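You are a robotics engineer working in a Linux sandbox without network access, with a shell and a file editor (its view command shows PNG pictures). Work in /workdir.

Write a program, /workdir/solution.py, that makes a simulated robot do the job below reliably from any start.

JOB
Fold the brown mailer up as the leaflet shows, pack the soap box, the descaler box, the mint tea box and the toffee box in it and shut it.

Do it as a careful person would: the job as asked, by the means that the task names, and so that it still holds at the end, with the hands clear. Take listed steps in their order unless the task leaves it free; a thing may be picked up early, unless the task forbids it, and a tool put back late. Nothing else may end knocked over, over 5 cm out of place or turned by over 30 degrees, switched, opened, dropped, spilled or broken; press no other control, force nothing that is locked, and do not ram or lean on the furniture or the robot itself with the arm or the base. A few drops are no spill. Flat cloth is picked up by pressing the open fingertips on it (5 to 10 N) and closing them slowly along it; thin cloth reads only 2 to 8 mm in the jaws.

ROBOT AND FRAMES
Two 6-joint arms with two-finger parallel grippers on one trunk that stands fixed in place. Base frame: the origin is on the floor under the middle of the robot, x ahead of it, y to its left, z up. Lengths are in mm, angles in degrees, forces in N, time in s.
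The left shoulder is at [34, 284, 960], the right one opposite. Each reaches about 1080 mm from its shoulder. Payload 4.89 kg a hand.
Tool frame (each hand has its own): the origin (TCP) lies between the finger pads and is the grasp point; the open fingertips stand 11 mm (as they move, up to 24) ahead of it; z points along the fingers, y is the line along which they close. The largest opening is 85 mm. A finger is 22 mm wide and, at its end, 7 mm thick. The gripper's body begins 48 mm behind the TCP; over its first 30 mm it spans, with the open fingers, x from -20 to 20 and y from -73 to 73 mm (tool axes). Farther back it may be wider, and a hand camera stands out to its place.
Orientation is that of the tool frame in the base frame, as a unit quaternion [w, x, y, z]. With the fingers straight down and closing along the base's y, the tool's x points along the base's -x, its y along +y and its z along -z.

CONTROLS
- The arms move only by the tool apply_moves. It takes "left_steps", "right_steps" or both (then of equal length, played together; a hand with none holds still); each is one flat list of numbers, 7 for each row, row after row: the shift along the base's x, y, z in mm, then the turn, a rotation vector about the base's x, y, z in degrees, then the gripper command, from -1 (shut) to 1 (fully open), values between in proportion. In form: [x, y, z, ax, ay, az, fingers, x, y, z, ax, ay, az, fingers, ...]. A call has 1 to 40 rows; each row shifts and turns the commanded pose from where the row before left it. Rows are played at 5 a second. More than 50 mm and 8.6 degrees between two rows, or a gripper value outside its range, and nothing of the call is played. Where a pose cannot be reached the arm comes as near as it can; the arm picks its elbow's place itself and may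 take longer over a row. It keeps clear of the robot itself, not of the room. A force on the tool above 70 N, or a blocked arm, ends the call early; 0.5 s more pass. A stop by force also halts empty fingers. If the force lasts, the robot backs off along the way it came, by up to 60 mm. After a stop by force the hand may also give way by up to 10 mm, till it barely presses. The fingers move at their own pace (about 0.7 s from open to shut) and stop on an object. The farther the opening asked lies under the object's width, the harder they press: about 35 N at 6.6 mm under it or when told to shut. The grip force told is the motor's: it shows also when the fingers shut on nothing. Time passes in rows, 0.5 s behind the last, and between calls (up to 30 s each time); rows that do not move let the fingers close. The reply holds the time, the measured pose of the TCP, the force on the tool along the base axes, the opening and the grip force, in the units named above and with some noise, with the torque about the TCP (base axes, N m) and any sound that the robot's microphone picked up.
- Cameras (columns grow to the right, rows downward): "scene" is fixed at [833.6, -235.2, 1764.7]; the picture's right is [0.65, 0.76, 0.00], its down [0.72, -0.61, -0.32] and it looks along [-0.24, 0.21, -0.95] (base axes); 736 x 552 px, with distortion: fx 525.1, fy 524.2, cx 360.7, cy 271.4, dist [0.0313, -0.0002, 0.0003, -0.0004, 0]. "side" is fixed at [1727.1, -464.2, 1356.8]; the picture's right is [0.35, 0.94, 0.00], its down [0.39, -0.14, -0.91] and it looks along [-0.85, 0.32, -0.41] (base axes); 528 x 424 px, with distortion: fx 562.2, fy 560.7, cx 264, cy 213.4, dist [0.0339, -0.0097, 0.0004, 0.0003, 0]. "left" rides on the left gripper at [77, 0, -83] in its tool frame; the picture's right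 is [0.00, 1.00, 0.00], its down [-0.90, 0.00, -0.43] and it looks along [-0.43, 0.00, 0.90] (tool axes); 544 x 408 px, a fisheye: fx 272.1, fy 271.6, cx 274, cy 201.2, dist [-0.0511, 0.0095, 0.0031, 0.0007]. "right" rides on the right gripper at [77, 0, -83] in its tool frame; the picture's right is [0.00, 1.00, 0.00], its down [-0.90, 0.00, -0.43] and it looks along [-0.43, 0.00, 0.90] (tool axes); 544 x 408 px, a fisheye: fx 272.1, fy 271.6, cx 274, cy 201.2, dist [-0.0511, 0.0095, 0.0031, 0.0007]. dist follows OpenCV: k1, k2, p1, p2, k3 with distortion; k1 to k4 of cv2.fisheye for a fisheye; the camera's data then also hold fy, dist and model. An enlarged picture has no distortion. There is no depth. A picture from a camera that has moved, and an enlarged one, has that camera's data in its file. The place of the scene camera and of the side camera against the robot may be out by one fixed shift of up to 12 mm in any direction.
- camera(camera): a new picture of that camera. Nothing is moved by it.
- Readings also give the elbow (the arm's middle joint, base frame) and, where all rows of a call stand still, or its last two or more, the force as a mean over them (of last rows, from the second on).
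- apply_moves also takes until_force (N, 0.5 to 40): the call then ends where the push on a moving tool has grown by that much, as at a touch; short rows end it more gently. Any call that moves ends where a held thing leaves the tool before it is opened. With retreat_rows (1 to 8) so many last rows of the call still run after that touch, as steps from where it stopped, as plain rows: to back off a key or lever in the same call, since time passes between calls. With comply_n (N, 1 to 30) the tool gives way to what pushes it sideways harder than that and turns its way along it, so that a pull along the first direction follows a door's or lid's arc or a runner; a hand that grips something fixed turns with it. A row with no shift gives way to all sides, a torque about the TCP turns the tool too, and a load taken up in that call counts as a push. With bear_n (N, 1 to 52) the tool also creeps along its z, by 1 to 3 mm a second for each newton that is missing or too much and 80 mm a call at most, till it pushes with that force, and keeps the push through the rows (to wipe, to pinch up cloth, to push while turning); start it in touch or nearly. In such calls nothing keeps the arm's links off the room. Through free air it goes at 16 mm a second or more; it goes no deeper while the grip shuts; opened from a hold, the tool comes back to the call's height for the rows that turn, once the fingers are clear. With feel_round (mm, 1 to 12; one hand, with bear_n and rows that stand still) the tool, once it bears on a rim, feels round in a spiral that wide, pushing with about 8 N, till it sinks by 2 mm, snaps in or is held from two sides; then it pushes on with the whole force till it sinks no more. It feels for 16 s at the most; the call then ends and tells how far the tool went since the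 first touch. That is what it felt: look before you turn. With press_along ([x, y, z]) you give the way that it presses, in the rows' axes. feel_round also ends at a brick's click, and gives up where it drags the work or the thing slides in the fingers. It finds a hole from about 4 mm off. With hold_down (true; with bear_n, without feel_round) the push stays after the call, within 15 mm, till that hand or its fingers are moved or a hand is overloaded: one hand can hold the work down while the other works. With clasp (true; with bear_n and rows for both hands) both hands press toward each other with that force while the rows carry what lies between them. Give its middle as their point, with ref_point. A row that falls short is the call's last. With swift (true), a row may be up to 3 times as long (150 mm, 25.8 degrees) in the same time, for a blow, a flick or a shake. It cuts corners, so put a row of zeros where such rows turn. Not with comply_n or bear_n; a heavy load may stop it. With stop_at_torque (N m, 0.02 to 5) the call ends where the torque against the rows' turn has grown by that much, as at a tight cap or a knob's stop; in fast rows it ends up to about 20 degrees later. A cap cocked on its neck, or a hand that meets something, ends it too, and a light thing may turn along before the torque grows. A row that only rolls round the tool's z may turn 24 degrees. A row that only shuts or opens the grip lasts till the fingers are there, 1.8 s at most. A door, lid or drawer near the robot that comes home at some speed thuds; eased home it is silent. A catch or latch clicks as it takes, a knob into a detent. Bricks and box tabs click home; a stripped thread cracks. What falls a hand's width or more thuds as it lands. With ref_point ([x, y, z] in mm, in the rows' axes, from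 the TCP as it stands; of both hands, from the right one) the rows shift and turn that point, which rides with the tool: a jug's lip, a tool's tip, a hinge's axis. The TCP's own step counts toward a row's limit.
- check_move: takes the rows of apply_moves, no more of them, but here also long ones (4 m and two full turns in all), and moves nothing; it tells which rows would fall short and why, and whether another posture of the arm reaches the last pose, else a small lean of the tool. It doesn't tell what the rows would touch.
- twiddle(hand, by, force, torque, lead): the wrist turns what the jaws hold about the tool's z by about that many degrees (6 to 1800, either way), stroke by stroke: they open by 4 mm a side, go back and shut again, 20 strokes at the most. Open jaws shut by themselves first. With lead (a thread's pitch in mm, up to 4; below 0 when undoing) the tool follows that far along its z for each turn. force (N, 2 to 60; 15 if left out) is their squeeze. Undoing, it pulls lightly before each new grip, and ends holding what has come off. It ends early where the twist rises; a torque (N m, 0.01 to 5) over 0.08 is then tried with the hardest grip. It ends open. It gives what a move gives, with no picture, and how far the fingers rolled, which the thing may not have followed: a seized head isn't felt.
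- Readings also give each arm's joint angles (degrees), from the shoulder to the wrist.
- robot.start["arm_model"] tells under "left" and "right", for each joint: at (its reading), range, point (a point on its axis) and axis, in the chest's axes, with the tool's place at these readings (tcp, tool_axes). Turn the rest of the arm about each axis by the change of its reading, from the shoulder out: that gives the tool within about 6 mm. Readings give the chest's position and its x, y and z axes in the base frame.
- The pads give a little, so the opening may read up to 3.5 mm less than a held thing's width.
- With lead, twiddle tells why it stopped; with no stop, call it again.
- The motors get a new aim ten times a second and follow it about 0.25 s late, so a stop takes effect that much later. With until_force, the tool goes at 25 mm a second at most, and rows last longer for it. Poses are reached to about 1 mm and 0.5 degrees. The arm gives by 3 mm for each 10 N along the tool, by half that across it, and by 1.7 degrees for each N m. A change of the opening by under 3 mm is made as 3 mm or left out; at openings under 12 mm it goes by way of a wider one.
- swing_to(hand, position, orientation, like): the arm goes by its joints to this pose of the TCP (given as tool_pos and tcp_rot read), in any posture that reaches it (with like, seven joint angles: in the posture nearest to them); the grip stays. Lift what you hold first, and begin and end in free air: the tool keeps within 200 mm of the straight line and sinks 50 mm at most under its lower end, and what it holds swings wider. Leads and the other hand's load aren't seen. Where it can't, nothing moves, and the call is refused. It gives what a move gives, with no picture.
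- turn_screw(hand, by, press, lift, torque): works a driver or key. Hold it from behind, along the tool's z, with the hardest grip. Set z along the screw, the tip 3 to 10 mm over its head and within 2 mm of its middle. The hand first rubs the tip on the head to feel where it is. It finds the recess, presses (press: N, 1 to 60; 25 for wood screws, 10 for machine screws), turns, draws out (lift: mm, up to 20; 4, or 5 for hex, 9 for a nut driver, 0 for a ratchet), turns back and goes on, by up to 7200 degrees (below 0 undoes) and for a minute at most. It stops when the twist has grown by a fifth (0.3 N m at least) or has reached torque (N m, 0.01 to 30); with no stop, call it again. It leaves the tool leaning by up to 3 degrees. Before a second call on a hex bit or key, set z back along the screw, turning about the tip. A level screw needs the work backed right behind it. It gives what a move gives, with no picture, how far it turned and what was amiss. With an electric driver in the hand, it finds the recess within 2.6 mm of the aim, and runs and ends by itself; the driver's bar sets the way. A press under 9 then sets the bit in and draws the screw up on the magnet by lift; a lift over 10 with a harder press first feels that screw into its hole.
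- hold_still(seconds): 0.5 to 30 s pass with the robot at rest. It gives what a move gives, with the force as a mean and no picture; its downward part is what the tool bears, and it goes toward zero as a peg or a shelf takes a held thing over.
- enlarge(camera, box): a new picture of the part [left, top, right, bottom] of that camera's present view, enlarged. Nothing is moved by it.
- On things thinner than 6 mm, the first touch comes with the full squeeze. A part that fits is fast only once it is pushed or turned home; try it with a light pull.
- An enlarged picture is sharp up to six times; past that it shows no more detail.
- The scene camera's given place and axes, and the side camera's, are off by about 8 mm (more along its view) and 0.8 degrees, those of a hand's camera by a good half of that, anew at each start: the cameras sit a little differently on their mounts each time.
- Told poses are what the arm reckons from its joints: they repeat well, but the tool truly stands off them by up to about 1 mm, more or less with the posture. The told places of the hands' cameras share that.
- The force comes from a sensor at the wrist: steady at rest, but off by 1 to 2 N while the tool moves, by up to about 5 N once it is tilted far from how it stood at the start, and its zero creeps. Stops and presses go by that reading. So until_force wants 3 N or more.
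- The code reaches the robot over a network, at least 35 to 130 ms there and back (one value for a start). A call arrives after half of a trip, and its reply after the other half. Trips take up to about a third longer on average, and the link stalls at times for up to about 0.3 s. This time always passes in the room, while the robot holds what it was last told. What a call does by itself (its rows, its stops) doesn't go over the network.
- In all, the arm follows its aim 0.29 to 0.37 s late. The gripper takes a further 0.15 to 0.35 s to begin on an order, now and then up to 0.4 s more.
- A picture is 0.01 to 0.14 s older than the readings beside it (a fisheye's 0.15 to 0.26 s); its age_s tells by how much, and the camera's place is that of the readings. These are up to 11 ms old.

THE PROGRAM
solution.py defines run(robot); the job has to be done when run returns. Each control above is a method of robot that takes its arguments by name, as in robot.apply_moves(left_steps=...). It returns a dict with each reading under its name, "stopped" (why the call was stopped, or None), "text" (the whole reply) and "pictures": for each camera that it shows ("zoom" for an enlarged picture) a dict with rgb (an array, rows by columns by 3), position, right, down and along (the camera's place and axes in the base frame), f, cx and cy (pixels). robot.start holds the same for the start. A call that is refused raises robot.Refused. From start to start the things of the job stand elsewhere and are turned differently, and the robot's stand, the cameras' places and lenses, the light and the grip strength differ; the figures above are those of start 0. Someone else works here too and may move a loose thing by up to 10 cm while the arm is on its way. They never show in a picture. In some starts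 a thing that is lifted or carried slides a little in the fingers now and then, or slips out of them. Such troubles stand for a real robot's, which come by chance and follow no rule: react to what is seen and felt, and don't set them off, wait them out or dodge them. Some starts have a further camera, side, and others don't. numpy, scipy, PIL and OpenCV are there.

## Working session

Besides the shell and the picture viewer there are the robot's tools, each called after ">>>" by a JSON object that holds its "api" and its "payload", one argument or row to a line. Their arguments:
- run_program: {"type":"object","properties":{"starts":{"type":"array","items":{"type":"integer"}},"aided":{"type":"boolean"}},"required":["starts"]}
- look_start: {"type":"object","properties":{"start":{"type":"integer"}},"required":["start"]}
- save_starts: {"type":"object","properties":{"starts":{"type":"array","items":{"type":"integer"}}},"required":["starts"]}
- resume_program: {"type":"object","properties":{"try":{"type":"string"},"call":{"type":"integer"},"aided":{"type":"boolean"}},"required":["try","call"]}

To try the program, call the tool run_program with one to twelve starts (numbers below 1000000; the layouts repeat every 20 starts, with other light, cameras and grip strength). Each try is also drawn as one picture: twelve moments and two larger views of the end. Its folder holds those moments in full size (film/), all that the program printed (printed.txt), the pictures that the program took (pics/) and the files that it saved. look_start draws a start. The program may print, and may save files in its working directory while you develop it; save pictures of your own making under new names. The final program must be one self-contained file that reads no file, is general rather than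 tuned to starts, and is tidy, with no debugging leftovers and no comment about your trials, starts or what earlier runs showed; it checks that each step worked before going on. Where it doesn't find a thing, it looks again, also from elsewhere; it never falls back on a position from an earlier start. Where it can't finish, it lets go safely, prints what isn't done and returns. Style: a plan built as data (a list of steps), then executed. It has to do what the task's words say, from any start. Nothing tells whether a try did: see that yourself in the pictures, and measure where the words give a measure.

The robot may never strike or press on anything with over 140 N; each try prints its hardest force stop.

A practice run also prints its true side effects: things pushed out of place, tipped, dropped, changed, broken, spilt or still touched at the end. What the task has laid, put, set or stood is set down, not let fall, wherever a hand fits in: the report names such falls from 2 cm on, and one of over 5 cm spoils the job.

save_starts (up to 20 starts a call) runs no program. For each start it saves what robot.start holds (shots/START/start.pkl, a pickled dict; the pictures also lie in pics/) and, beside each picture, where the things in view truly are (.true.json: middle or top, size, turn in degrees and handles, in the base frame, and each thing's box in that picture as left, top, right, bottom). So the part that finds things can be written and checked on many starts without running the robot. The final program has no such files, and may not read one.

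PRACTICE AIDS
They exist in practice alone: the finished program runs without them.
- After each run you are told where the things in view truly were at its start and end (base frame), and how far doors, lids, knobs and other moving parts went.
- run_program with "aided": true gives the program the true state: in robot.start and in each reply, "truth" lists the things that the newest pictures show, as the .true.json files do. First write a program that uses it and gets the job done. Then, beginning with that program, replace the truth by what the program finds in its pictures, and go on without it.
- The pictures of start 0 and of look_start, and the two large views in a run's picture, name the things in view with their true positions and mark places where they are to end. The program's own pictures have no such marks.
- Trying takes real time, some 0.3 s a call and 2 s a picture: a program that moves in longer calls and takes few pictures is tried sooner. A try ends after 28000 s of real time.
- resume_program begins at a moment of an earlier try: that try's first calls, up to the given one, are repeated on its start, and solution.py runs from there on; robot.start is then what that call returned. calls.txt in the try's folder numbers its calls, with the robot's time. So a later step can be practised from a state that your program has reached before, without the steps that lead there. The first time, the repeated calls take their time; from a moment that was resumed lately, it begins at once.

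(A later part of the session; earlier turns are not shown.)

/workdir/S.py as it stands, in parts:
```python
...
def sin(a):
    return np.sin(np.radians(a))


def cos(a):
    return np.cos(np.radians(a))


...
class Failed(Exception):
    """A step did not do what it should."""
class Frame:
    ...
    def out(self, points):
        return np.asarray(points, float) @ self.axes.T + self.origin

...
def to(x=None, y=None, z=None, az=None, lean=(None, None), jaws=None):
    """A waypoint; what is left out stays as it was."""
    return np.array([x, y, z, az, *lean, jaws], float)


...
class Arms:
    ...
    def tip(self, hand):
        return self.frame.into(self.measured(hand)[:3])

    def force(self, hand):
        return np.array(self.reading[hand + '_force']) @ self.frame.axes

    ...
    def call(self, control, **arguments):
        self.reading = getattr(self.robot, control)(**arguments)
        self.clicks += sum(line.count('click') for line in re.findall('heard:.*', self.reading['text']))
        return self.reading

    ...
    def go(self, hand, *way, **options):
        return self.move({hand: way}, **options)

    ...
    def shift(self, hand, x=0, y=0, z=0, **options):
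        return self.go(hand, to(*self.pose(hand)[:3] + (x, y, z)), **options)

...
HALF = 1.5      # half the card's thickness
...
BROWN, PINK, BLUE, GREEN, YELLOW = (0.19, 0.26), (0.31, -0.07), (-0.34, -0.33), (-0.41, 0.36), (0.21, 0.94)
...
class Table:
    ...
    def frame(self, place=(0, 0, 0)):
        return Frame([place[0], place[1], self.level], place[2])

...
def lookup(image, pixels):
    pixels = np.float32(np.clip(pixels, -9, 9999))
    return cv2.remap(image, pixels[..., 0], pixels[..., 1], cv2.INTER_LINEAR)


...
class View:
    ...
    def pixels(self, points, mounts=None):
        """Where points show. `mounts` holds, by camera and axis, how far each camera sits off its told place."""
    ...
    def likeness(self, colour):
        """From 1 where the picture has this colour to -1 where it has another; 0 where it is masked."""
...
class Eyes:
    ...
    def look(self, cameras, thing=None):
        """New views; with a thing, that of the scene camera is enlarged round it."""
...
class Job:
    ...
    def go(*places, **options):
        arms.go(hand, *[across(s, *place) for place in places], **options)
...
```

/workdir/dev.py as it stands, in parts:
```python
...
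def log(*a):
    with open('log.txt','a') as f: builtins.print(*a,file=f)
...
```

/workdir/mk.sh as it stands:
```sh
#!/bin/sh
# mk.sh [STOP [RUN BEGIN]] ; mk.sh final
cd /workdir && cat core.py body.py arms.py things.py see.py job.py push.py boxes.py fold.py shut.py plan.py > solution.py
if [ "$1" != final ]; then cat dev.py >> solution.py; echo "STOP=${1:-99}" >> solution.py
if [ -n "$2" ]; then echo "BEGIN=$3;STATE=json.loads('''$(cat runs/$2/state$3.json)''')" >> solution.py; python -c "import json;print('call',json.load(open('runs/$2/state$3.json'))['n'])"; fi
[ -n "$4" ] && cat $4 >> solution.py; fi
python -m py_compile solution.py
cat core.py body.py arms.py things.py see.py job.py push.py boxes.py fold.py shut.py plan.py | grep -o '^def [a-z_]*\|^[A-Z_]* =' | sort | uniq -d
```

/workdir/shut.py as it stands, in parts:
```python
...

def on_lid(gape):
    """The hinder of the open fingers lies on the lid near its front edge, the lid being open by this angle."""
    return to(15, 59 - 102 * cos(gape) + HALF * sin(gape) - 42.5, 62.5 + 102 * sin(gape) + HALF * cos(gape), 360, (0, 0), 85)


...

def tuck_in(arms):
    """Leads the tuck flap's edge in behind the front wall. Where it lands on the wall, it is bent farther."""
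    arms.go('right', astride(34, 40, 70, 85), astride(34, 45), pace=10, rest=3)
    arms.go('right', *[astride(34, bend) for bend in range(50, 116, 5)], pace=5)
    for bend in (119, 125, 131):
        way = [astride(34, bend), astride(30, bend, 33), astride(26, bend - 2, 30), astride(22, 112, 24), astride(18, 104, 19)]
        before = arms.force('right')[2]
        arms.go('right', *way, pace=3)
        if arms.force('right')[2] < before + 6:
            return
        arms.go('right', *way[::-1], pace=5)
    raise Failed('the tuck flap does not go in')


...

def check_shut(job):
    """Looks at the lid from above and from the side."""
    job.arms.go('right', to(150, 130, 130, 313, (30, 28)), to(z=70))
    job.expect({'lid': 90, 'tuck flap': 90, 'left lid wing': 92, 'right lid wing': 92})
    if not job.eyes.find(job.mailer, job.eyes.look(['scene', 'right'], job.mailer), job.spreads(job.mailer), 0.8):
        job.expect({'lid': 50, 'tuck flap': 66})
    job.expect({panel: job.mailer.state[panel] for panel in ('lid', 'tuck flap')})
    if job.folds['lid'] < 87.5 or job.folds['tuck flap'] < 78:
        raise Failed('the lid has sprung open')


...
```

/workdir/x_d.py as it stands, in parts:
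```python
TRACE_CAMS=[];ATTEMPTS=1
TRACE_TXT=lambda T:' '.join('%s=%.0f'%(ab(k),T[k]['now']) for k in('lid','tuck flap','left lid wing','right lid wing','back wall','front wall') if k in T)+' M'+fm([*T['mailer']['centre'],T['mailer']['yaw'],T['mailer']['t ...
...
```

```bash
cd /workdir && sed -i "s/^TRACE_CAMS=\[\]/TRACE_CAMS=['left','right']/" x_d.py && ./mk.sh 24 051_start94 23 x_d.py
```

```text
call 477
```

>>> {"api": "resume_program", "payload": {
  "try": "051_start94",
  "call": 477,
  "aided": true
}}

```text
start 94: the program ran to its end; ended at 917 s after 99 calls; force stops 0; side effects: none; picture: runs/052_start94/film.png
truly, at the start (base frame, mm): brown mailer middle [649.0, -125.0, 741.0], turned -12.0 degrees; soap box middle [326.0, 112.0, 749.0], turned 175.0 degrees; brown mailer inside top [650.0, -121.0, 743.0], turned -12.0 degrees; descaler box middle [515.0, 133.0, 748.0], turned 95.0 degrees; mint tea box middle [979.0, -124.0, 749.0], turned 102.0 degrees; toffee box middle [940.0, 43.0, 748.0], turned 25.0 degrees; leaflet middle [582.0, 340.0, 873.0], turned 0.0 degrees; brown mailer left front ear middle [512.0, -186.0, 741.0], turned to -0.0 degrees (shut 90.0, open 0.0); brown mailer front wall middle [630.0, -212.0, 741.0], turned to 0.0 degrees (shut 90.0, open 0.0); brown mailer left outer wall middle [523.0, -98.0, 741.0], turned to -0.0 degrees (shut 90.0, open 0.0); brown mailer left wall top middle [490.0, -91.0, 741.0], turned to 0.0 degrees (shut 90.0, open 0.0); brown mailer left inner wall middle [457.0, -84.0, 741.0], turned to 0.0 degrees (shut 90.0, open 0.0); brown mailer left back ear middle [549.0, -14.0, 741.0], turned to 0.0 degrees (shut 90.0, open 0.0); brown mailer tuck flap middle [704.0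, 131.0, 741.0], turned to -0.0 degrees (shut 90.0, open 0.0); brown mailer back wall middle [668.0, -37.0, 741.0], turned to -0.0 degrees (shut 90.0, open 0.0); brown mailer right front ear middle [749.0, -237.0, 741.0], turned to -0.0 degrees (shut 90.0, open 0.0)
truly, at the end (base frame, mm): brown mailer middle [597.0, -137.0, 741.0], turned -90.0 degrees; soap box middle [624.0, -94.0, 752.0], turned 89.0 degrees; brown mailer inside top [601.0, -137.0, 743.0], turned -90.0 degrees; descaler box middle [624.0, -176.0, 751.0], turned -90.0 degrees; mint tea box middle [575.0, -93.0, 752.0], turned -90.0 degrees; toffee box middle [577.0, -174.0, 751.0], turned -89.0 degrees; leaflet middle [582.0, 340.0, 873.0], turned 0.0 degrees
truly, parts that move: brown mailer left front ear turns from 90 (shut) to 0 (open) degrees: -0 at the start, -21.4 to 153 on the way, 89.5 at the end; brown mailer front wall turns from 90 (shut) to 0 (open) degrees: 0 at the start, 0 to 144 on the way, 90.6 at the end; brown mailer left outer wall turns from 90 (shut) to 0 (open) degrees: -0 at the start, -0.1 to 90.4 on the way, 89.6 at the end; brown mailer left wall top turns from 90 (shut) to 0 (open) degrees: 0 at the start, -0.8 to 98.8 on the way, 89.8 at the end; brown mailer left inner wall turns from 90 (shut) to 0 (open) degrees: 0 at the start, 0 to 109.6 on the way, 89.6 at the end; brown mailer left back ear turns from 90 (shut) to 0 (open) degrees: 0 at the start, -22.1 to 146.9 on the way, 89.5 at the end; brown mailer tuck flap turns from 90 (shut) to 0 (open) degrees: -0 at the start, -1.4 to 116.8 on the way, 18 at the end; brown mailer back wall turns from 90 (shut) to 0 (open) degrees: -0 at the start, -0 to 145.7 on the way, 90.9 at the end
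Trying to shut the lid: the lid has sprung open
Not done: shut the lid
```

```bash
cd /workdir && ls runs | tail -3; d=$(ls -d runs/052*); cut -c1-230 $d/log.txt; ls $d/pics | wc -l
```

```text
051_start96
051_start99
052_start94
23 shut the lid  #479 t833
   T#480  l tip(-62.5 -58.6 33.2) F(-0 -0 1) w2.7 g36 r tip(209.4 -29.5 209.8) F(-0 1 0) w0.0 g32 lid=-14 llw=94 bw=90 fw=90 M(596.0 -136.0 742.0 -90.0 0.0)
   #486 mailer slr 318/319 (595 -136 -90) err(-1.0 0.4 -0.1) tf=67 rlw=94
   T#487  l tip(-62.4 -59.0 33.3) F(-0 0 0) w24.1 g0 r tip(209.6 -29.9 209.9) F(-0 1 0) w0.0 g33 lid=-14 llw=94 bw=90 fw=90 M(596.0 -136.0 741.0 -90.0 0.0)
   T#490  l tip(-210.7 -30.4 130.3) F(0 -0 -0) w0.0 g32 r tip(209.2 -30.1 210.0) F(-0 1 -0) w0.0 g33 lid=-14 llw=94 rlw=94 bw=90 fw=90 M(596.0 -136.0 741.0 -90.0 0.0)
   T#493  l tip(-101.4 -75.4 130.5) F(-0 0 0) w0.0 g32 r tip(209.6 -30.2 210.1) F(-0 1 0) w0.0 g33 lid=-14 tf=64 llw=94 rlw=94 bw=90 fw=90 M(596.0 -136.0 741.0 -90.0 0.0)
   #499 mailer slr 382/384 (595 -136 -90) err(-0.6 0.5 -0.2)
   T#500  l tip(-102.0 -29.0 74.4) F(0 0 0) w0.0 g32 r tip(209.5 -28.9 210.1) F(-0 1 -0) w0.0 g34 lid=-14 tf=64 llw=94 rlw=94 bw=90 fw=90 M(596.0 -136.0 741.0 -90.0 0.0)
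   T#503  l tip(-102.1 -29.7 62.8) F(-1 0 1) w0.0 g31 r tip(209.5 -28.8 210.0) F(-0 1 -0) w0.0 g33 lid=-14 tf=64 llw=94 rlw=94 bw=90 fw=90 M(596.0 -136.0 741.0 -90.0 0.0)
   #505 feel l 62.8 open 0.0
   T#506  l tip(-100.9 -29.6 62.2) F(-3 -3 15) w0.0 g31 r tip(209.7 -28.9 210.3) F(-0 1 -0) w0.0 g33 lid=-14 tf=64 llw=94 rlw=94 bw=90 fw=90 M(596.0 -136.0 741.0 -90.0 0.0)
   #512 mailer slr 339/340 (595 -136 -90) err(-0.8 0.4 -0.2) tf=70/64
   T#513  l tip(-101.1 -30.3 62.2) F(-1 -3 15) w0.0 g31 r tip(14.7 65.4 139.1) F(-0 1 0) w85.3 g0 lid=-14 tf=64 llw=94 rlw=94 bw=90 fw=90 M(596.0 -136.0 741.0 -90.0 0.0)
   T#516  l tip(-100.9 -30.2 62.2) F(-2 -3 14) w0.0 g31 r tip(15.6 -67.2 121.4) F(-1 2 2) w85.3 g1 lid=53 tf=64 llw=94 rlw=94 bw=90 fw=90 M(596.0 -136.0 741.0 -90.0 0.0)
   T#519  l tip(-100.9 -30.1 62.2) F(-2 -2 14) w0.0 g31 r tip(16.0 -40.1 126.7) F(-0 1 2) w58.5 g1 lid=52 tf=64 llw=94 rlw=94 bw=90 fw=90 M(596.0 -137.0 741.0 -90.0 0.0)
   T#522  l tip(-101.0 -29.8 62.0) F(-2 -2 14) w0.0 g31 r tip(15.2 -13.5 95.5) F(-1 -1 5) w56.4 g4 lid=52 tf=114 llw=94 rlw=94 bw=90 fw=90 M(596.0 -137.0 741.0 -90.0 0.0)
   T#525  l tip(-100.8 -29.9 62.0) F(-2 -2 15) w0.0 g31 r tip(16.0 -20.9 83.3) F(2 6 5) w59.8 g8 lid=63 tf=115 llw=93 rlw=94 bw=90 fw=90 M(594.0 -137.0 741.0 -91.0 0.0)
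   T#528  l tip(-100.8 -30.0 62.0) F(-2 -2 14) w0.0 g31 r tip(15.9 -23.9 78.7) F(3 7 8) w60.5 g10 lid=68 tf=112 llw=93 rlw=94 bw=90 fw=90 M(594.0 -137.0 741.0 -92.0 0.0)
   #531 STOP stopped in row 6 (right hand): the held thing left the tool; the commanded pose is now the measured one
   T#531  l tip(-100.8 -29.9 62.0) F(-2 -2 14) w0.0 g31 r tip(15.9 -29.5 94.5) F(-1 2 2) w50.0 g5 lid=61 tf=95 llw=93 rlw=94 bw=90 fw=89 M(593.0 -138.0 741.0 -92.0 0.0)
   T#534  l tip(-100.8 -29.9 62.0) F(-1 -2 14) w0.0 g31 r tip(15.0 -30.0 94.9) F(1 -2 2) w58.8 g1 lid=60 tf=92 llw=93 rlw=94 bw=90 fw=89 M(593.0 -138.0 741.0 -92.0 0.0)
   T#537  l tip(-100.8 -28.9 62.0) F(0 -1 16) w0.0 g31 r tip(15.3 -42.3 119.4) F(-0 1 1) w0.0 g31 lid=63 tf=68 llw=93 rlw=94 bw=90 fw=89 M(597.0 -138.0 741.0 -90.0 0.0)
   T#540  l tip(-100.8 -28.9 62.0) F(0 0 16) w0.0 g31 r tip(15.3 -42.6 67.3) F(1 -4 13) w0.0 g31 lid=86 tf=48 llw=93 rlw=94 bw=90 fw=91 M(597.0 -138.0 741.0 -90.0 0.0)
   T#543  l tip(-100.8 -28.9 62.0) F(0 1 15) w0.0 g31 r tip(15.4 -42.3 66.2) F(2 -6 22) w0.0 g30 lid=87 tf=39 llw=93 rlw=94 bw=90 fw=91 M(597.0 -138.0 741.0 -90.0 0.0)
   T#546  l tip(-100.8 -28.8 62.0) F(0 1 15) w0.0 g31 r tip(15.5 -42.0 65.6) F(3 -6 29) w0.0 g30 lid=88 tf=28 llw=93 rlw=94 bw=90 fw=91 M(597.0 -138.0 741.0 -90.0 0.0)
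   T#549  l tip(-100.9 -28.7 62.0) F(0 2 14) w0.0 g30 r tip(15.2 -41.3 64.3) F(3 -6 33) w0.0 g31 lid=89 tf=0 llw=93 rlw=94 bw=90 fw=91 M(597.0 -138.0 741.0 -90.0 0.0)
   T#553  l tip(-101.0 -28.7 62.0) F(-1 -0 16) w0.0 g31 r tip(15.2 -42.0 84.7) F(0 1 0) w0.0 g31 lid=78 tf=18 llw=93 rlw=94 bw=90 fw=91 M(597.0 -137.0 741.0 -90.0 0.0)
   T#556  l tip(-210.7 -30.1 122.5) F(-0 -0 0) w0.0 g32 r tip(210.5 -29.9 129.7) F(-0 1 1) w0.0 g31 lid=78 tf=18 llw=93 rlw=94 bw=90 fw=91 M(597.0 -137.0 741.0 -90.0 0.0)
   T#559  l tip(-210.7 -30.2 122.2) F(-0 1 0) w0.0 g32 r tip(149.2 129.8 70.0) F(-1 1 1) w0.0 g31 lid=78 tf=18 llw=93 rlw=94 bw=90 fw=91 M(597.0 -137.0 741.0 -90.0 0.0)
   #564 mailer sr 253/379 (597 -136 -90) err(-0.4 1.0 -0.2) lid=89/78 tf=90/18
   #564 mailer sr 249/375 (597 -136 -90) err(-0.4 1.0 -0.2) lid=89/78 tf=90/18
   #564 mailer sr 254/371 (597 -136 -90) err(-0.4 1.0 -0.2) lid=90/78 tf=90/18
   #564 mailer sr 254/371 (597 -136 -90) err(-0.4 1.0 -0.2) lid=90/78 tf=90/18
!! Trying to shut the lid: the lid has sprung open
   T#565  l tip(566.7 83.3 171.2) F(0 0 0) w0.0 g32 r tip(725.9 -285.2 70.1) F(1 1 1) w0.0 g31 lid=56 tf=18 llw=93 rlw=94 bw=91 fw=91 M(597.0 -137.0 741.0 -90.0 0.0)
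   T#568  l tip(360.6 559.6 327.3) F(0 0 0) w85.3 g0 r tip(725.9 -285.4 70.2) F(1 1 0) w0.0 g31 lid=56 tf=18 llw=93 rlw=94 bw=91 fw=91 M(597.0 -137.0 741.0 -90.0 0.0)
   T#571  l tip(360.8 559.4 340.5) F(1 0 -0) w85.3 g0 r tip(748.0 -309.9 107.1) F(2 1 -0) w0.0 g31 lid=56 tf=18 llw=93 rlw=94 bw=91 fw=91 M(597.0 -137.0 741.0 -90.0 0.0)
   T#574  l tip(360.7 559.4 340.5) F(0 -0 0) w85.3 g0 r tip(349.6 -518.8 328.3) F(2 1 -1) w85.3 g0 lid=56 tf=18 llw=93 rlw=94 bw=91 fw=91 M(597.0 -137.0 741.0 -90.0 0.0)
!! Not done: shut the lid
END #576 t917
134
```

```bash
cd /workdir && ls runs/052_start94/pics | grep png | head -70 | tr '\n' ' '; cat mon.py
```

```text
529_right.png 531_scene.png 533_left.png 534_right.png 536_zoom.png 537_left.png 538_right.png 540_left.png 541_right.png 543_left.png 544_right.png 546_left.png 547_right.png 549_zoom.png 550_left.png 551_right.png 553_left.png 554_right.png 556_left.png 557_right.png 559_left.png 560_right.png 562_zoom.png 563_left.png 564_right.png 566_left.png 567_right.png 569_left.png 570_right.png 572_left.png 573_right.png 575_left.png 576_right.png 578_left.png 579_right.png 581_left.png 582_right.png 584_left.png 585_right.png 587_left.png 588_right.png 590_left.png 591_right.png 594_left.png 595_right.png 597_left.png 598_right.png 600_left.png 601_right.png 603_left.png 604_right.png 607_left.png 608_right.png 610_left.png 611_right.png 613_left.png 614_right.png 616_zoom.png 617_right.png 619_left.png 620_right.png 622_left.png 623_right.png 625_left.png 626_right.png 628_left.png 629_right.png import sys,glob
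from PIL import Image
fs=sum([sorted(glob.glob(a)) for a in sys.argv[3:]],[]);cols=int(sys.argv[1]);w=int(sys.argv[2])
ims=[Image.open(f).convert('RGB') for f in fs];h=w*ims[0].size[1]//ims[0].size[0]
im=Image.new('RGB',(cols*w,h*(-(-len(fs)//cols))))
for i,I in enumerate(ims):
    k=min(w/I.size[0],h/I.size[1]);im.paste(I.resize((int(I.size[0]*k),int(I.size[1]*k)),Image.LANCZOS),(i%cols*w,i//cols*h))
im.save('mine/m.png');print([f.split('/')[-1] for f in fs])
```

```bash
cd /workdir && P=runs/052_start94/pics; python mon.py 3 544 $P/572_left.png $P/575_left.png $P/578_left.png $P/575_right.png $P/578_right.png $P/581_right.png
```

```text
['572_left.png', '575_left.png', '578_left.png']
```

View /workdir/mine/m.png

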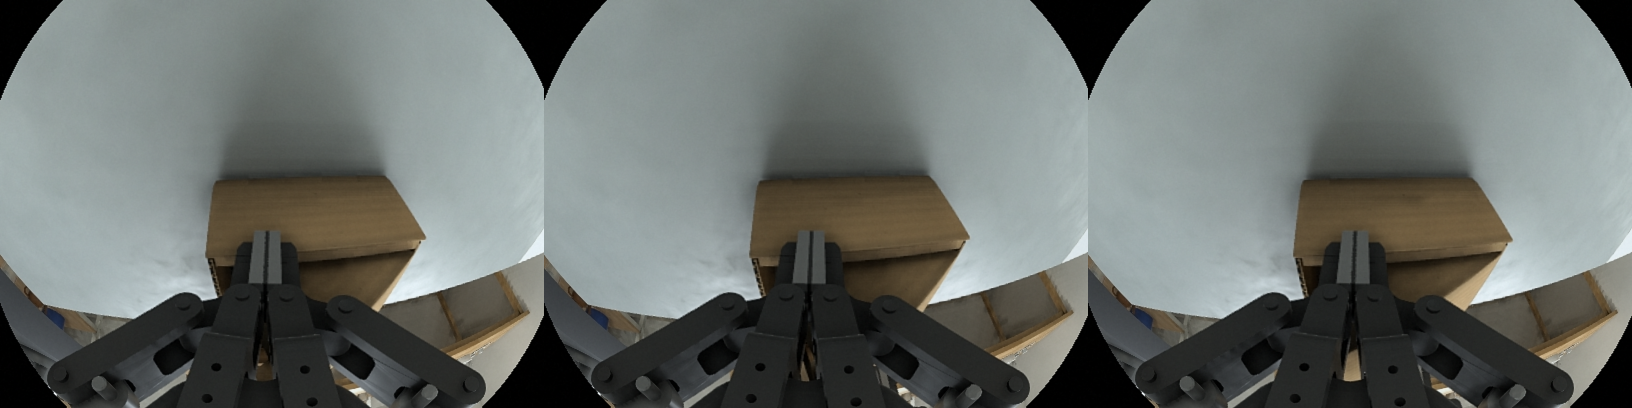

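```bash
cd /workdir && P=runs/052_start94/pics; python mon.py 3 544 $P/573_right.png $P/576_right.png $P/579_right.png $P/582_right.png $P/585_right.png $P/588_right.png
```

```text
['573_right.png', '576_right.png', '579_right.png', '582_right.png', '585_right.png', '588_right.png']
```

View /workdir/mine/m.png

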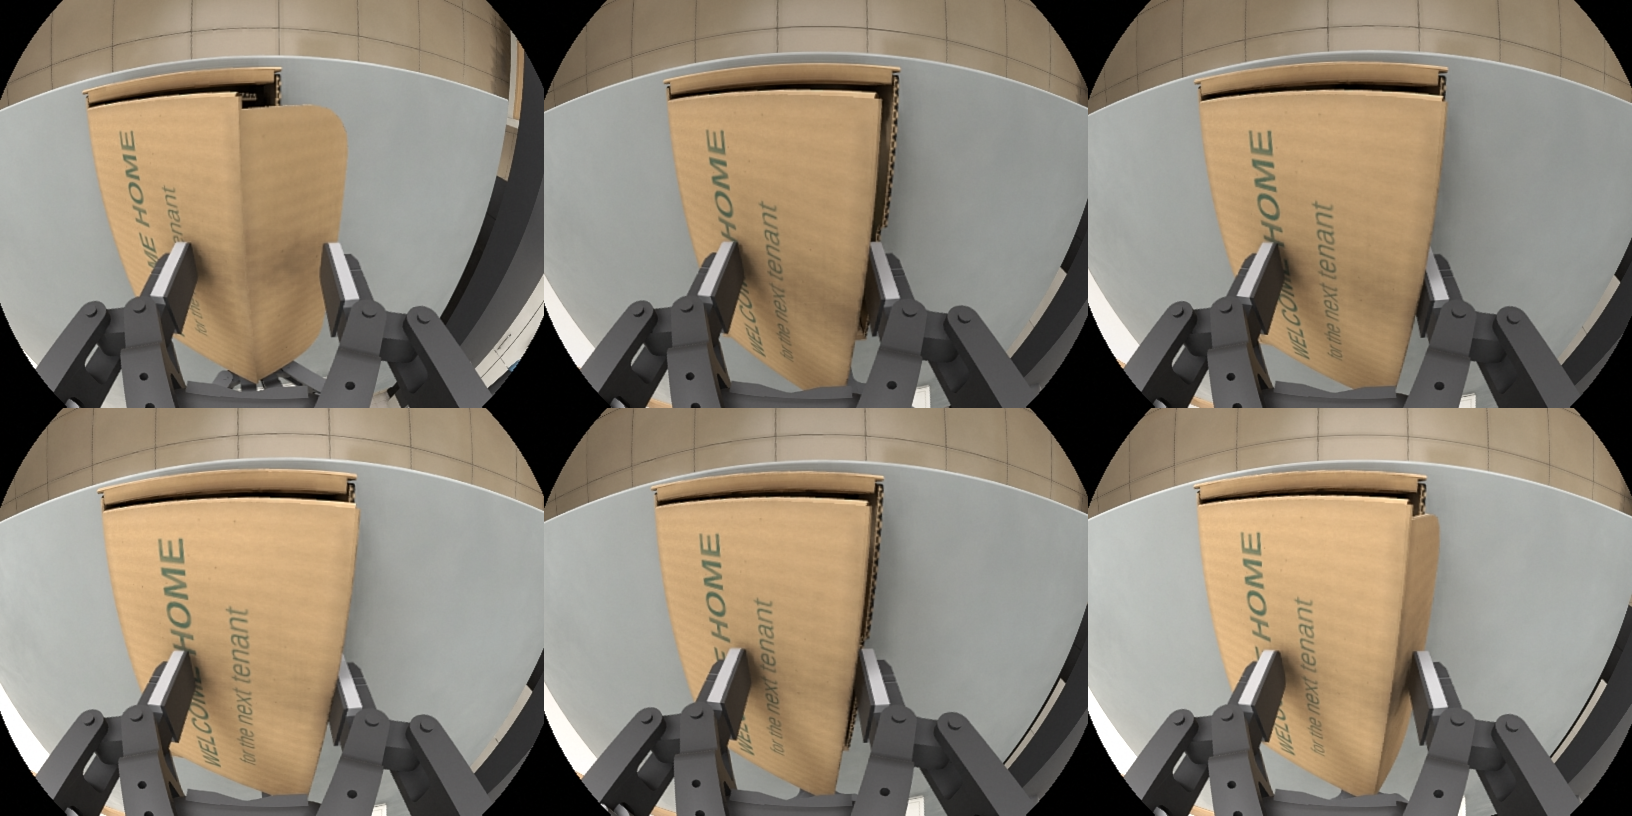

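```bash
cd /workdir && cp shut.py shut_051.py && cat ed.py && python - <<'E'
s=open('shut.py').read()
a=s.index('def on_lid(');b=s.index('def check_shut(')
new='''def on_lid(gape, span=102, jaws=85, lean=0):
    """The hinder finger lies on the lid this far from its crease, the lid being open by the angle `gape`."""
    y, z = 59 - span * cos(gape) + HALF * sin(gape), 62.5 + span * sin(gape) + HALF * cos(gape)
    return to(15, y - jaws / 2 * cos(lean), z + jaws / 2 * sin(lean), 360, (0, lean), jaws)


def tuck_in(arms):
    """The hinder finger holds the lid while the other bends the tuck flap under, and both lead its edge in behind the
    front wall. Where it lands on the wall, it is bent farther."""
    arms.go('right', on_lid(34, 96, 85, 0), on_lid(34, 88, 56, 9), pace=10, rest=3)
    for span, lean in ((52, 3), (49, 0), (46, -3)):
        way = [on_lid(gape, span, 56, lean + gape - 34) for gape in range(34, 17, -4)]
        arms.go('right', way[0], pace=4)
        before = arms.force('right')[2]
        arms.go('right', *way, pace=3)
        if arms.force('right')[2] < before + 6:
            arms.go('right', on_lid(18, span, 85, -6), pace=1.5, rest=2)
            arms.go('right', on_lid(10, span, 85, -3), on_lid(2, span), pace=2, rest=15)
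            return
        arms.go('right', *way[::-1], pace=5)
    raise Failed('the tuck flap does not go in')


def check_tucked(job):
    """Lets the lid go and looks whether any card juts out beyond the front wall."""
    job.arms.go('right', to(z=85), to(y=-42, z=135), to(jaws=0), pace=10, rest=4)
    view, = job.eyes.look(['right'], job.mailer)
    strip = job.arms.frame.out(np.linspace((30, -72, 62), (65, -72, 62), 20))
    if lookup(view.likeness(BROWN), view.pixels(strip)[None]).mean() > 0:
        raise Failed('the tuck flap has come out')


def press_home(arms):
    """Pushes the lid down level with the walls. The fingers must not rub along it, or they drag the mailer."""
    for _ in range(4):
        if not arms.shift('right', z=62.5 - arms.tip('right')[2], pace=4, until_force=24):
            raise Failed('something keeps the lid from shutting')
    arms.call('hold_still', seconds=7)
    arms.go('right', to(z=85), pace=3)


'''
s=s[:a]+new+s[b:]
s=s.replace("    tuck_in(arms)\n","    tuck_in(arms)\n    check_tucked(job)\n")
open('shut.py','w').write(s)
E
sed -i "s/^TRACE_CAMS=\['left','right'\]/TRACE_CAMS=['right']/" x_d.py; ./mk.sh 24 051_start94 23 x_d.py
```

```text
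def sub(f,a,b,n=1):
    s=open(f).read();assert s.count(a)==n,(f,a,s.count(a));open(f,'w').write(s.replace(a,b))
def between(f,a,b,new):
    s=open(f).read();i=s.index(a);j=s.index(b,i) if b else len(s);open(f,'w').write(s[:i]+new+s[j:])
call 477
```

>>> {"api": "resume_program", "payload": {
  "try": "051_start94",
  "call": 477,
  "aided": true
}}

```text
start 94: the program ran to its end; ended at 903 s after 64 calls; force stops 0; side effects: none; picture: runs/053_start94/film.png
truly, at the start (base frame, mm): brown mailer middle [649.0, -125.0, 741.0], turned -12.0 degrees; soap box middle [326.0, 112.0, 749.0], turned 175.0 degrees; brown mailer inside top [650.0, -121.0, 743.0], turned -12.0 degrees; descaler box middle [515.0, 133.0, 748.0], turned 95.0 degrees; mint tea box middle [979.0, -124.0, 749.0], turned 102.0 degrees; toffee box middle [940.0, 43.0, 748.0], turned 25.0 degrees; leaflet middle [582.0, 340.0, 873.0], turned 0.0 degrees; brown mailer left front ear middle [512.0, -186.0, 741.0], turned to -0.0 degrees (shut 90.0, open 0.0); brown mailer front wall middle [630.0, -212.0, 741.0], turned to 0.0 degrees (shut 90.0, open 0.0); brown mailer left outer wall middle [523.0, -98.0, 741.0], turned to -0.0 degrees (shut 90.0, open 0.0); brown mailer left wall top middle [490.0, -91.0, 741.0], turned to 0.0 degrees (shut 90.0, open 0.0); brown mailer left inner wall middle [457.0, -84.0, 741.0], turned to 0.0 degrees (shut 90.0, open 0.0); brown mailer left back ear middle [549.0, -14.0, 741.0], turned to 0.0 degrees (shut 90.0, open 0.0); brown mailer tuck flap middle [704.0, 131.0, 741.0], turned to -0.0 degrees (shut 90.0, open 0.0); brown mailer back wall middle [668.0, -37.0, 741.0], turned to -0.0 degrees (shut 90.0, open 0.0);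 brown mailer right front ear middle [749.0, -237.0, 741.0], turned to -0.0 degrees (shut 90.0, open 0.0)
truly, at the end (base frame, mm): brown mailer middle [598.0, -136.0, 741.0], turned -89.0 degrees; soap box middle [624.0, -92.0, 752.0], turned 90.0 degrees; brown mailer inside top [602.0, -136.0, 743.0], turned -89.0 degrees; descaler box middle [626.0, -174.0, 751.0], turned -89.0 degrees; brown mailer left wall top middle [597.0, -41.0, 803.0], turned to 89.8 degrees (shut 90.0, open 0.0); brown mailer right wall top middle [599.0, -231.0, 802.0], turned to 93.1 degrees (shut 90.0, open 0.0); brown mailer right outer wall middle [599.0, -235.0, 772.0], turned to 89.6 degrees (shut 90.0, open 0.0); brown mailer right inner wall middle [599.0, -228.0, 772.0], turned to 86.2 degrees (shut 90.0, open 0.0); brown mailer right lid wing middle [599.0, -222.0, 779.0], turned to 94.0 degrees (shut 90.0, open 0.0); brown mailer left outer wall middle [597.0, -38.0, 772.0], turned to 89.5 degrees (shut 90.0, open 0.0); brown mailer left front ear middle [564.0, -41.0, 771.0], turned to 89.5 degrees (shut 90.0, open 0.0); brown mailer left lid wing middle [597.0, -51.0, 779.0], turned to 93.4 degrees (shut 90.0, open 0.0); brown mailer left inner wall middle [597.0, -45.0, 773.0], turned to 89.6 degrees (shut 90.0, open 0.0); brown mailer back wall middle [657.0, -136.0, 772.0], turned to 91.1 degrees (shut 90.0, open 0.0); brown mailer right front ear middle [566.0, -232.0, 771.0], turned to 89.5 degrees (shut 90.0, open 0.0); brown mailer lid middle [599.0, -136.0, 802.0], turned to 89.7 degrees (shut 90.0, open 0.0)
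truly, parts that move: brown mailer left front ear turns from 90 (shut) to 0 (open) degrees: -0 at the start, -0 to 89.6 on the way, 89.5 at the end; brown mailer front wall turns from 90 (shut) to 0 (open) degrees: 0 at the start, 0 to 90 on the way, 89.2 at the end; brown mailer left outer wall turns from 90 (shut) to 0 (open) degrees: -0 at the start, -0 to 90.1 on the way, 89.5 at the end; brown mailer left wall top turns from 90 (shut) to 0 (open) degrees: 0 at the start, 0 to 89.8 on the way, 89.8 at the end; brown mailer left inner wall turns from 90 (shut) to 0 (open) degrees: 0 at the start, 0 to 89.6 on the way, 89.6 at the end; brown mailer left back ear turns from 90 (shut) to 0 (open) degrees: 0 at the start, 0 to 0 on the way, 0 at the end; brown mailer tuck flap turns from 90 (shut) to 0 (open) degrees: -0 at the start, -0 to 115.9 on the way, 90 at the end; brown mailer back wall turns from 90 (shut) to 0 (open) degrees: -0 at the start, -0 to 91.1 on the way, 91.1 at the end
The mailer is folded, packed and shut.
```

```bash
cd /workdir && cat > tl.sh <<'E'
#!/bin/sh
d=$(ls -d runs/* | tail -1); echo $d; sed -E 's/l tip\([^)]*\) (F\([^)]*\)) w[0-9.]* g[0-9]*/l\1/; s/ llw=9[2-5]//; s/ rlw=9[2-5]//; s/ bw=90//; s/ fw=90//; s/ 741.0//' $d/log.txt | tail -n +${1:-1} | cut -c1-200
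E
chmod +x tl.sh; ./tl.sh 13
```

```text
runs/053_start94
   T#506  lF(-1 -3 15) r tip(14.3 65.3 139.2) F(-0 0 0) w85.3 g0 lid=-14 tf=64 M(596.0 -136.0 -90.0 0.0)
   T#508  lF(-1 -3 14) r tip(15.5 -67.4 121.2) F(0 1 3) w85.3 g1 lid=53 tf=64 M(596.0 -136.0 -90.0 0.0)
   T#510  lF(-0 -3 15) r tip(15.5 -39.8 126.7) F(-0 0 2) w56.4 g1 lid=53 tf=64 M(596.0 -137.0 -90.0 0.0)
   T#512  lF(-1 -1 14) r tip(15.6 -12.2 94.6) F(0 -4 4) w57.1 g3 lid=56 tf=116 M(598.0 -136.0 -89.0 0.0)
   T#514  lF(-0 -1 14) r tip(15.5 -17.9 74.3) F(1 -3 3) w57.1 g2 lid=70 tf=115 M(598.0 -136.0 -89.0 0.0)
   T#516  lF(-1 -1 14) r tip(15.9 -29.8 67.7) F(-1 3 4) w85.3 g1 lid=67 tf=103 fw=89 M(598.0 -136.0 -89.0 0.0)
   T#518  lF(-1 -1 14) r tip(15.9 -34.6 66.4) F(0 0 3) w85.7 g1 lid=85 tf=94 fw=89 M(598.0 -136.0 -89.0 0.0)
   T#520  lF(-1 -1 14) r tip(15.4 -41.8 147.4) F(-0 0 -1) w0.0 g33 lid=85 tf=94 fw=89 M(598.0 -136.0 -89.0 0.0)
   T#524  lF(-1 -1 14) r tip(15.4 -41.5 63.0) F(0 1 2) w0.0 g31 lid=89 tf=90 fw=89 M(598.0 -136.0 -89.0 0.0)
   T#526  lF(-1 -1 14) r tip(15.4 -41.6 62.8) F(0 2 2) w0.0 g31 lid=90 tf=90 fw=89 M(598.0 -136.0 -89.0 0.0)
   T#528  lF(-1 -1 14) r tip(15.4 -41.6 62.7) F(0 2 2) w0.0 g30 lid=90 tf=90 fw=89 M(598.0 -136.0 -89.0 0.0)
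   T#530  lF(-1 -1 14) r tip(15.4 -41.6 62.6) F(0 2 2) w0.0 g31 lid=90 tf=90 fw=89 M(598.0 -136.0 -89.0 0.0)
   T#533  lF(-1 -1 14) r tip(15.3 -41.6 84.0) F(-0 1 0) w0.0 g33 lid=90 tf=90 fw=89 M(598.0 -136.0 -89.0 0.0)
   T#535  lF(-0 0 0) r tip(211.2 -29.8 130.2) F(-1 1 0) w0.0 g33 lid=90 tf=90 fw=89 M(598.0 -136.0 -89.0 0.0)
   T#537  lF(-0 -0 0) r tip(149.3 129.6 70.3) F(-1 1 1) w0.0 g33 lid=90 tf=90 fw=89 M(598.0 -136.0 -89.0 0.0)
   #541 mailer sr 371/377 (597 -135 -89) err(-0.7 0.9 -0.3) lid=89/90
!! The mailer is folded, packed and shut.
END #541 t903
```

```bash
cd /workdir && cat > xo.sh <<'E'
#!/bin/sh
cd /workdir; cat x_d.py > x_o.py; cat >> x_o.py <<F
_ol=on_lid
def on_lid(*a): return _ol(*a)+(0,$1,$2,0,0,0,0)
F
./mk.sh 24 051_start94 23 x_o.py
E
chmod +x xo.sh; ./xo.sh -3 2
```

```text
call 477
```

>>> {"api": "resume_program", "payload": {
  "try": "051_start94",
  "call": 477,
  "aided": true
}}

```text
start 94: the program ran to its end; ended at 903 s after 64 calls; force stops 0; side effects: none; picture: runs/054_start94/film.png
truly, at the start (base frame, mm): brown mailer middle [649.0, -125.0, 741.0], turned -12.0 degrees; soap box middle [326.0, 112.0, 749.0], turned 175.0 degrees; brown mailer inside top [650.0, -121.0, 743.0], turned -12.0 degrees; descaler box middle [515.0, 133.0, 748.0], turned 95.0 degrees; mint tea box middle [979.0, -124.0, 749.0], turned 102.0 degrees; toffee box middle [940.0, 43.0, 748.0], turned 25.0 degrees; leaflet middle [582.0, 340.0, 873.0], turned 0.0 degrees; brown mailer left front ear middle [512.0, -186.0, 741.0], turned to -0.0 degrees (shut 90.0, open 0.0); brown mailer front wall middle [630.0, -212.0, 741.0], turned to 0.0 degrees (shut 90.0, open 0.0); brown mailer left outer wall middle [523.0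, -98.0, 741.0], turned to -0.0 degrees (shut 90.0, open 0.0); brown mailer left wall top middle [490.0, -91.0, 741.0], turned to 0.0 degrees (shut 90.0, open 0.0); brown mailer left inner wall middle [457.0, -84.0, 741.0], turned to 0.0 degrees (shut 90.0, open 0.0); brown mailer left back ear middle [549.0, -14.0, 741.0], turned to 0.0 degrees (shut 90.0, open 0.0); brown mailer tuck flap middle [704.0, 131.0, 741.0], turned to -0.0 degrees (shut 90.0, open 0.0); brown mailer back wall middle [668.0, -37.0, 741.0], turned to -0.0 degrees (shut 90.0, open 0.0); brown mailer right front ear middle [749.0, -237.0, 741.0], turned to -0.0 degrees (shut 90.0, open 0.0)
truly, at the end (base frame, mm): brown mailer middle [597.0, -137.0, 741.0], turned -90.0 degrees; soap box middle [624.0, -93.0, 752.0], turned 89.0 degrees; brown mailer inside top [601.0, -137.0, 743.0], turned -90.0 degrees; descaler box middle [624.0, -175.0, 751.0], turned -90.0 degrees; brown mailer left wall top middle [597.0, -41.0, 803.0], turned to 89.8 degrees (shut 90.0, open 0.0); brown mailer right wall top middle [597.0, -232.0, 802.0], turned to 93.0 degrees (shut 90.0, open 0.0); brown mailer right outer wall middle [597.0, -235.0, 772.0], turned to 89.6 degrees (shut 90.0, open 0.0); brown mailer right inner wall middle [597.0, -228.0, 772.0], turned to 86.3 degrees (shut 90.0, open 0.0); brown mailer right lid wing middle [596.0, -222.0, 779.0], turned to 94.0 degrees (shut 90.0, open 0.0); brown mailer left outer wall middle [597.0, -38.0, 772.0], turned to 89.5 degrees (shut 90.0, open 0.0); brown mailer left front ear middle [564.0, -41.0, 771.0], turned to 89.5 degrees (shut 90.0, open 0.0); brown mailer left lid wing middle [597.0, -51.0, 779.0], turned to 93.4 degrees (shut 90.0, open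 0.0); brown mailer left inner wall middle [597.0, -45.0, 773.0], turned to 89.6 degrees (shut 90.0, open 0.0); brown mailer back wall middle [655.0, -137.0, 772.0], turned to 91.1 degrees (shut 90.0, open 0.0); brown mailer right front ear middle [564.0, -232.0, 771.0], turned to 89.5 degrees (shut 90.0, open 0.0); brown mailer lid middle [597.0, -137.0, 802.0], turned to 89.6 degrees (shut 90.0, open 0.0)
truly, parts that move: brown mailer left front ear turns from 90 (shut) to 0 (open) degrees: -0 at the start, -0 to 89.8 on the way, 89.5 at the end; brown mailer front wall turns from 90 (shut) to 0 (open) degrees: 0 at the start, 0 to 90 on the way, 89.2 at the end; brown mailer left outer wall turns from 90 (shut) to 0 (open) degrees: -0 at the start, -0 to 90.3 on the way, 89.5 at the end; brown mailer left wall top turns from 90 (shut) to 0 (open) degrees: 0 at the start, 0 to 89.8 on the way, 89.8 at the end; brown mailer left inner wall turns from 90 (shut) to 0 (open) degrees: 0 at the start, 0 to 89.6 on the way, 89.6 at the end; brown mailer left back ear turns from 90 (shut) to 0 (open) degrees: 0 at the start, 0 to 0 on the way, 0 at the end; brown mailer tuck flap turns from 90 (shut) to 0 (open) degrees: -0 at the start, -0 to 113.3 on the way, 90 at the end; brown mailer back wall turns from 90 (shut) to 0 (open) degrees: -0 at the start, -0 to 91.1 on the way, 91.1 at the end
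The mailer is folded, packed and shut.
```

```bash
cd /workdir && ./tl.sh 14; ./xo.sh 3 -2
```

```text
runs/054_start94
   T#508  lF(-1 -2 15) r tip(15.6 -70.2 123.2) F(1 1 2) w85.3 g1 lid=53 tf=64 M(596.0 -136.0 -90.0 0.0)
   T#510  lF(-1 -3 15) r tip(16.2 -42.7 128.8) F(-0 1 1) w56.4 g1 lid=53 tf=64 M(596.0 -136.0 -90.0 0.0)
   T#512  lF(-1 -2 15) r tip(15.3 -15.0 96.1) F(1 -3 4) w56.8 g2 lid=56 tf=113 M(596.0 -136.0 -90.0 0.0)
   T#514  lF(-1 -1 14) r tip(14.4 -20.4 76.0) F(1 -2 2) w56.8 g2 lid=69 tf=112 M(597.0 -136.0 -90.0 0.0)
   T#516  lF(-1 -1 14) r tip(14.9 -32.5 69.7) F(-0 4 4) w85.3 g0 lid=66 tf=103 fw=89 M(597.0 -137.0 -90.0 0.0)
   T#518  lF(-1 -1 14) r tip(14.8 -37.7 68.0) F(1 0 4) w85.7 g0 lid=83 tf=96 fw=89 M(597.0 -137.0 -90.0 0.0)
   T#520  lF(-1 -0 14) r tip(14.4 -41.5 147.5) F(-0 1 -0) w0.0 g32 lid=83 tf=96 fw=89 M(597.0 -137.0 -90.0 0.0)
   T#524  lF(-1 -0 14) r tip(14.6 -41.2 62.4) F(-0 1 1) w0.0 g30 lid=90 tf=90 fw=89 M(597.0 -137.0 -90.0 0.0)
   T#526  lF(-1 -1 14) r tip(14.6 -41.2 62.3) F(-0 2 1) w0.0 g31 lid=90 tf=90 fw=89 M(597.0 -137.0 -90.0 0.0)
   T#528  lF(-1 -0 14) r tip(14.6 -41.2 62.3) F(-0 2 1) w0.0 g31 lid=90 tf=90 fw=89 M(597.0 -137.0 -90.0 0.0)
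   T#530  lF(-1 -0 14) r tip(14.5 -41.2 62.3) F(0 2 1) w0.0 g31 lid=90 tf=90 fw=89 M(597.0 -137.0 -90.0 0.0)
   T#533  lF(-1 -0 14) r tip(14.6 -41.3 84.6) F(-0 0 -0) w0.0 g32 lid=90 tf=90 fw=89 M(597.0 -137.0 -90.0 0.0)
   T#535  lF(-1 0 1) r tip(210.2 -30.0 130.1) F(-0 1 0) w0.0 g32 lid=90 tf=90 fw=89 M(597.0 -137.0 -90.0 0.0)
   T#537  lF(-0 1 -0) r tip(149.6 130.3 69.7) F(-1 0 0) w0.0 g32 lid=90 tf=90 fw=89 M(597.0 -137.0 -90.0 0.0)
   #541 mailer sr 373/378 (596 -136 -90) err(-1.0 1.5 -0.1) lid=89/90
!! The mailer is folded, packed and shut.
END #541 t903
call 477
```

>>> {"api": "resume_program", "payload": {
  "try": "051_start94",
  "call": 477,
  "aided": true
}}

```text
start 94: the program ran to its end; ended at 904 s after 64 calls; force stops 0; side effects: none; picture: runs/055_start94/film.png
truly, at the start (base frame, mm): brown mailer middle [649.0, -125.0, 741.0], turned -12.0 degrees; soap box middle [326.0, 112.0, 749.0], turned 175.0 degrees; brown mailer inside top [650.0, -121.0, 743.0], turned -12.0 degrees; descaler box middle [515.0, 133.0, 748.0], turned 95.0 degrees; mint tea box middle [979.0, -124.0, 749.0], turned 102.0 degrees; toffee box middle [940.0, 43.0, 748.0], turned 25.0 degrees; leaflet middle [582.0, 340.0, 873.0], turned 0.0 degrees; brown mailer left front ear middle [512.0, -186.0, 741.0], turned to -0.0 degrees (shut 90.0, open 0.0); brown mailer front wall middle [630.0, -212.0, 741.0], turned to 0.0 degrees (shut 90.0, open 0.0); brown mailer left outer wall middle [523.0, -98.0, 741.0], turned to -0.0 degrees (shut 90.0, open 0.0); brown mailer left wall top middle [490.0, -91.0, 741.0], turned to 0.0 degrees (shut 90.0, open 0.0); brown mailer left inner wall middle [457.0, -84.0, 741.0], turned to 0.0 degrees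 (shut 90.0, open 0.0); brown mailer left back ear middle [549.0, -14.0, 741.0], turned to 0.0 degrees (shut 90.0, open 0.0); brown mailer tuck flap middle [704.0, 131.0, 741.0], turned to -0.0 degrees (shut 90.0, open 0.0); brown mailer back wall middle [668.0, -37.0, 741.0], turned to -0.0 degrees (shut 90.0, open 0.0); brown mailer right front ear middle [749.0, -237.0, 741.0], turned to -0.0 degrees (shut 90.0, open 0.0)
truly, at the end (base frame, mm): brown mailer middle [599.0, -136.0, 741.0], turned -89.0 degrees; soap box middle [625.0, -92.0, 752.0], turned 90.0 degrees; brown mailer inside top [603.0, -136.0, 743.0], turned -89.0 degrees; descaler box middle [627.0, -173.0, 751.0], turned -89.0 degrees; brown mailer left wall top middle [597.0, -41.0, 803.0], turned to 89.7 degrees (shut 90.0, open 0.0); brown mailer right wall top middle [601.0, -231.0, 802.0], turned to 92.9 degrees (shut 90.0, open 0.0); brown mailer right outer wall middle [601.0, -235.0, 772.0], turned to 89.6 degrees (shut 90.0, open 0.0); brown mailer right inner wall middle [601.0, -227.0, 772.0], turned to 86.4 degrees (shut 90.0, open 0.0); brown mailer right lid wing middle [601.0, -222.0, 778.0], turned to 94.0 degrees (shut 90.0, open 0.0); brown mailer left outer wall middle [597.0, -38.0, 772.0], turned to 89.5 degrees (shut 90.0, open 0.0); brown mailer left inner wall middle [598.0, -45.0, 773.0], turned to 89.6 degrees (shut 90.0, open 0.0); brown mailer left lid wing middle [598.0, -50.0, 778.0], turned to 93.4 degrees (shut 90.0, open 0.0); brown mailer back wall middle [658.0, -135.0, 772.0], turned to 90.9 degrees (shut 90.0, open 0.0); brown mailer lid middle [600.0, -136.0, 801.0], turned to 90.6 degrees (shut 90.0, open 0.0); brown mailer tuck flap middle [543.0, -137.0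, 772.0], turned to 89.0 degrees (shut 90.0, open 0.0); brown mailer front wall middle [540.0, -137.0, 772.0], turned to 89.5 degrees (shut 90.0, open 0.0)
truly, parts that move: brown mailer left front ear turns from 90 (shut) to 0 (open) degrees: -0 at the start, -0 to 89.9 on the way, 89.5 at the end; brown mailer front wall turns from 90 (shut) to 0 (open) degrees: 0 at the start, 0 to 90 on the way, 89.5 at the end; brown mailer left outer wall turns from 90 (shut) to 0 (open) degrees: -0 at the start, -0 to 90.3 on the way, 89.5 at the end; brown mailer left wall top turns from 90 (shut) to 0 (open) degrees: 0 at the start, 0 to 89.7 on the way, 89.7 at the end; brown mailer left inner wall turns from 90 (shut) to 0 (open) degrees: 0 at the start, 0 to 89.6 on the way, 89.6 at the end; brown mailer left back ear turns from 90 (shut) to 0 (open) degrees: 0 at the start, 0 to 0 on the way, 0 at the end; brown mailer tuck flap turns from 90 (shut) to 0 (open) degrees: -0 at the start, -0 to 119.4 on the way, 89 at the end; brown mailer back wall turns from 90 (shut) to 0 (open) degrees: -0 at the start, -0 to 90.9 on the way, 90.9 at the end
The mailer is folded, packed and shut.
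```

```bash
cd /workdir && ./tl.sh 14
```

```text
runs/055_start94
   T#508  lF(-1 -2 14) r tip(15.4 -63.9 119.2) F(-1 1 2) w85.3 g0 lid=53 tf=64 M(596.0 -136.0 -90.0 0.0)
   T#510  lF(-1 -2 15) r tip(15.5 -36.0 125.1) F(-0 1 2) w56.4 g0 lid=52 tf=64 M(596.0 -136.0 -90.0 0.0)
   T#512  lF(-1 0 14) r tip(15.1 -10.0 91.8) F(1 -3 3) w57.1 g3 lid=58 tf=119 M(599.0 -136.0 -89.0 0.0)
   T#514  lF(-1 0 14) r tip(14.7 -15.3 70.9) F(1 -3 2) w57.1 g3 lid=74 tf=118 M(599.0 -136.0 -89.0 0.0)
   T#516  lF(-0 -0 14) r tip(15.3 -27.9 64.6) F(0 1 4) w85.7 g1 lid=71 tf=102 M(599.0 -136.0 -89.0 0.0)
   T#518  lF(-0 -0 14) r tip(15.2 -32.1 64.6) F(1 1 5) w85.7 g1 lid=87 tf=92 M(599.0 -136.0 -89.0 0.0)
   T#520  lF(-1 -0 14) r tip(15.2 -41.9 147.0) F(-1 1 0) w0.0 g33 lid=87 tf=92 M(599.0 -136.0 -89.0 0.0)
   T#524  lF(-1 -0 14) r tip(15.9 -42.4 60.9) F(-2 0 1) w0.0 g33 lid=91 tf=89 fw=89 M(599.0 -136.0 -89.0 0.0)
   T#526  lF(-0 -0 14) r tip(16.0 -42.5 61.9) F(-1 -0 -1) w0.0 g33 lid=91 tf=89 fw=89 M(599.0 -136.0 -89.0 0.0)
   T#528  lF(-0 -0 14) r tip(16.0 -42.5 62.0) F(-1 -0 -1) w0.0 g33 lid=91 tf=89 fw=89 M(599.0 -136.0 -89.0 0.0)
   T#530  lF(-0 -0 14) r tip(15.6 -42.1 63.2) F(-1 0 -0) w0.0 g33 lid=91 tf=89 fw=89 M(599.0 -136.0 -89.0 0.0)
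   T#533  lF(-0 -0 14) r tip(15.7 -42.8 84.6) F(-0 0 -0) w0.0 g33 lid=91 tf=89 M(599.0 -136.0 -89.0 0.0)
   T#535  lF(-0 0 0) r tip(209.8 -29.8 130.7) F(-0 0 1) w0.0 g33 lid=91 tf=89 M(599.0 -136.0 -89.0 0.0)
   T#537  lF(-0 0 -0) r tip(150.1 130.3 69.8) F(-1 1 0) w0.0 g33 lid=91 tf=89 M(599.0 -136.0 -89.0 0.0)
   #541 mailer sr 363/370 (598 -135 -89) err(-0.7 1.0 0.0) lid=89/91
!! The mailer is folded, packed and shut.
END #541 t904
```

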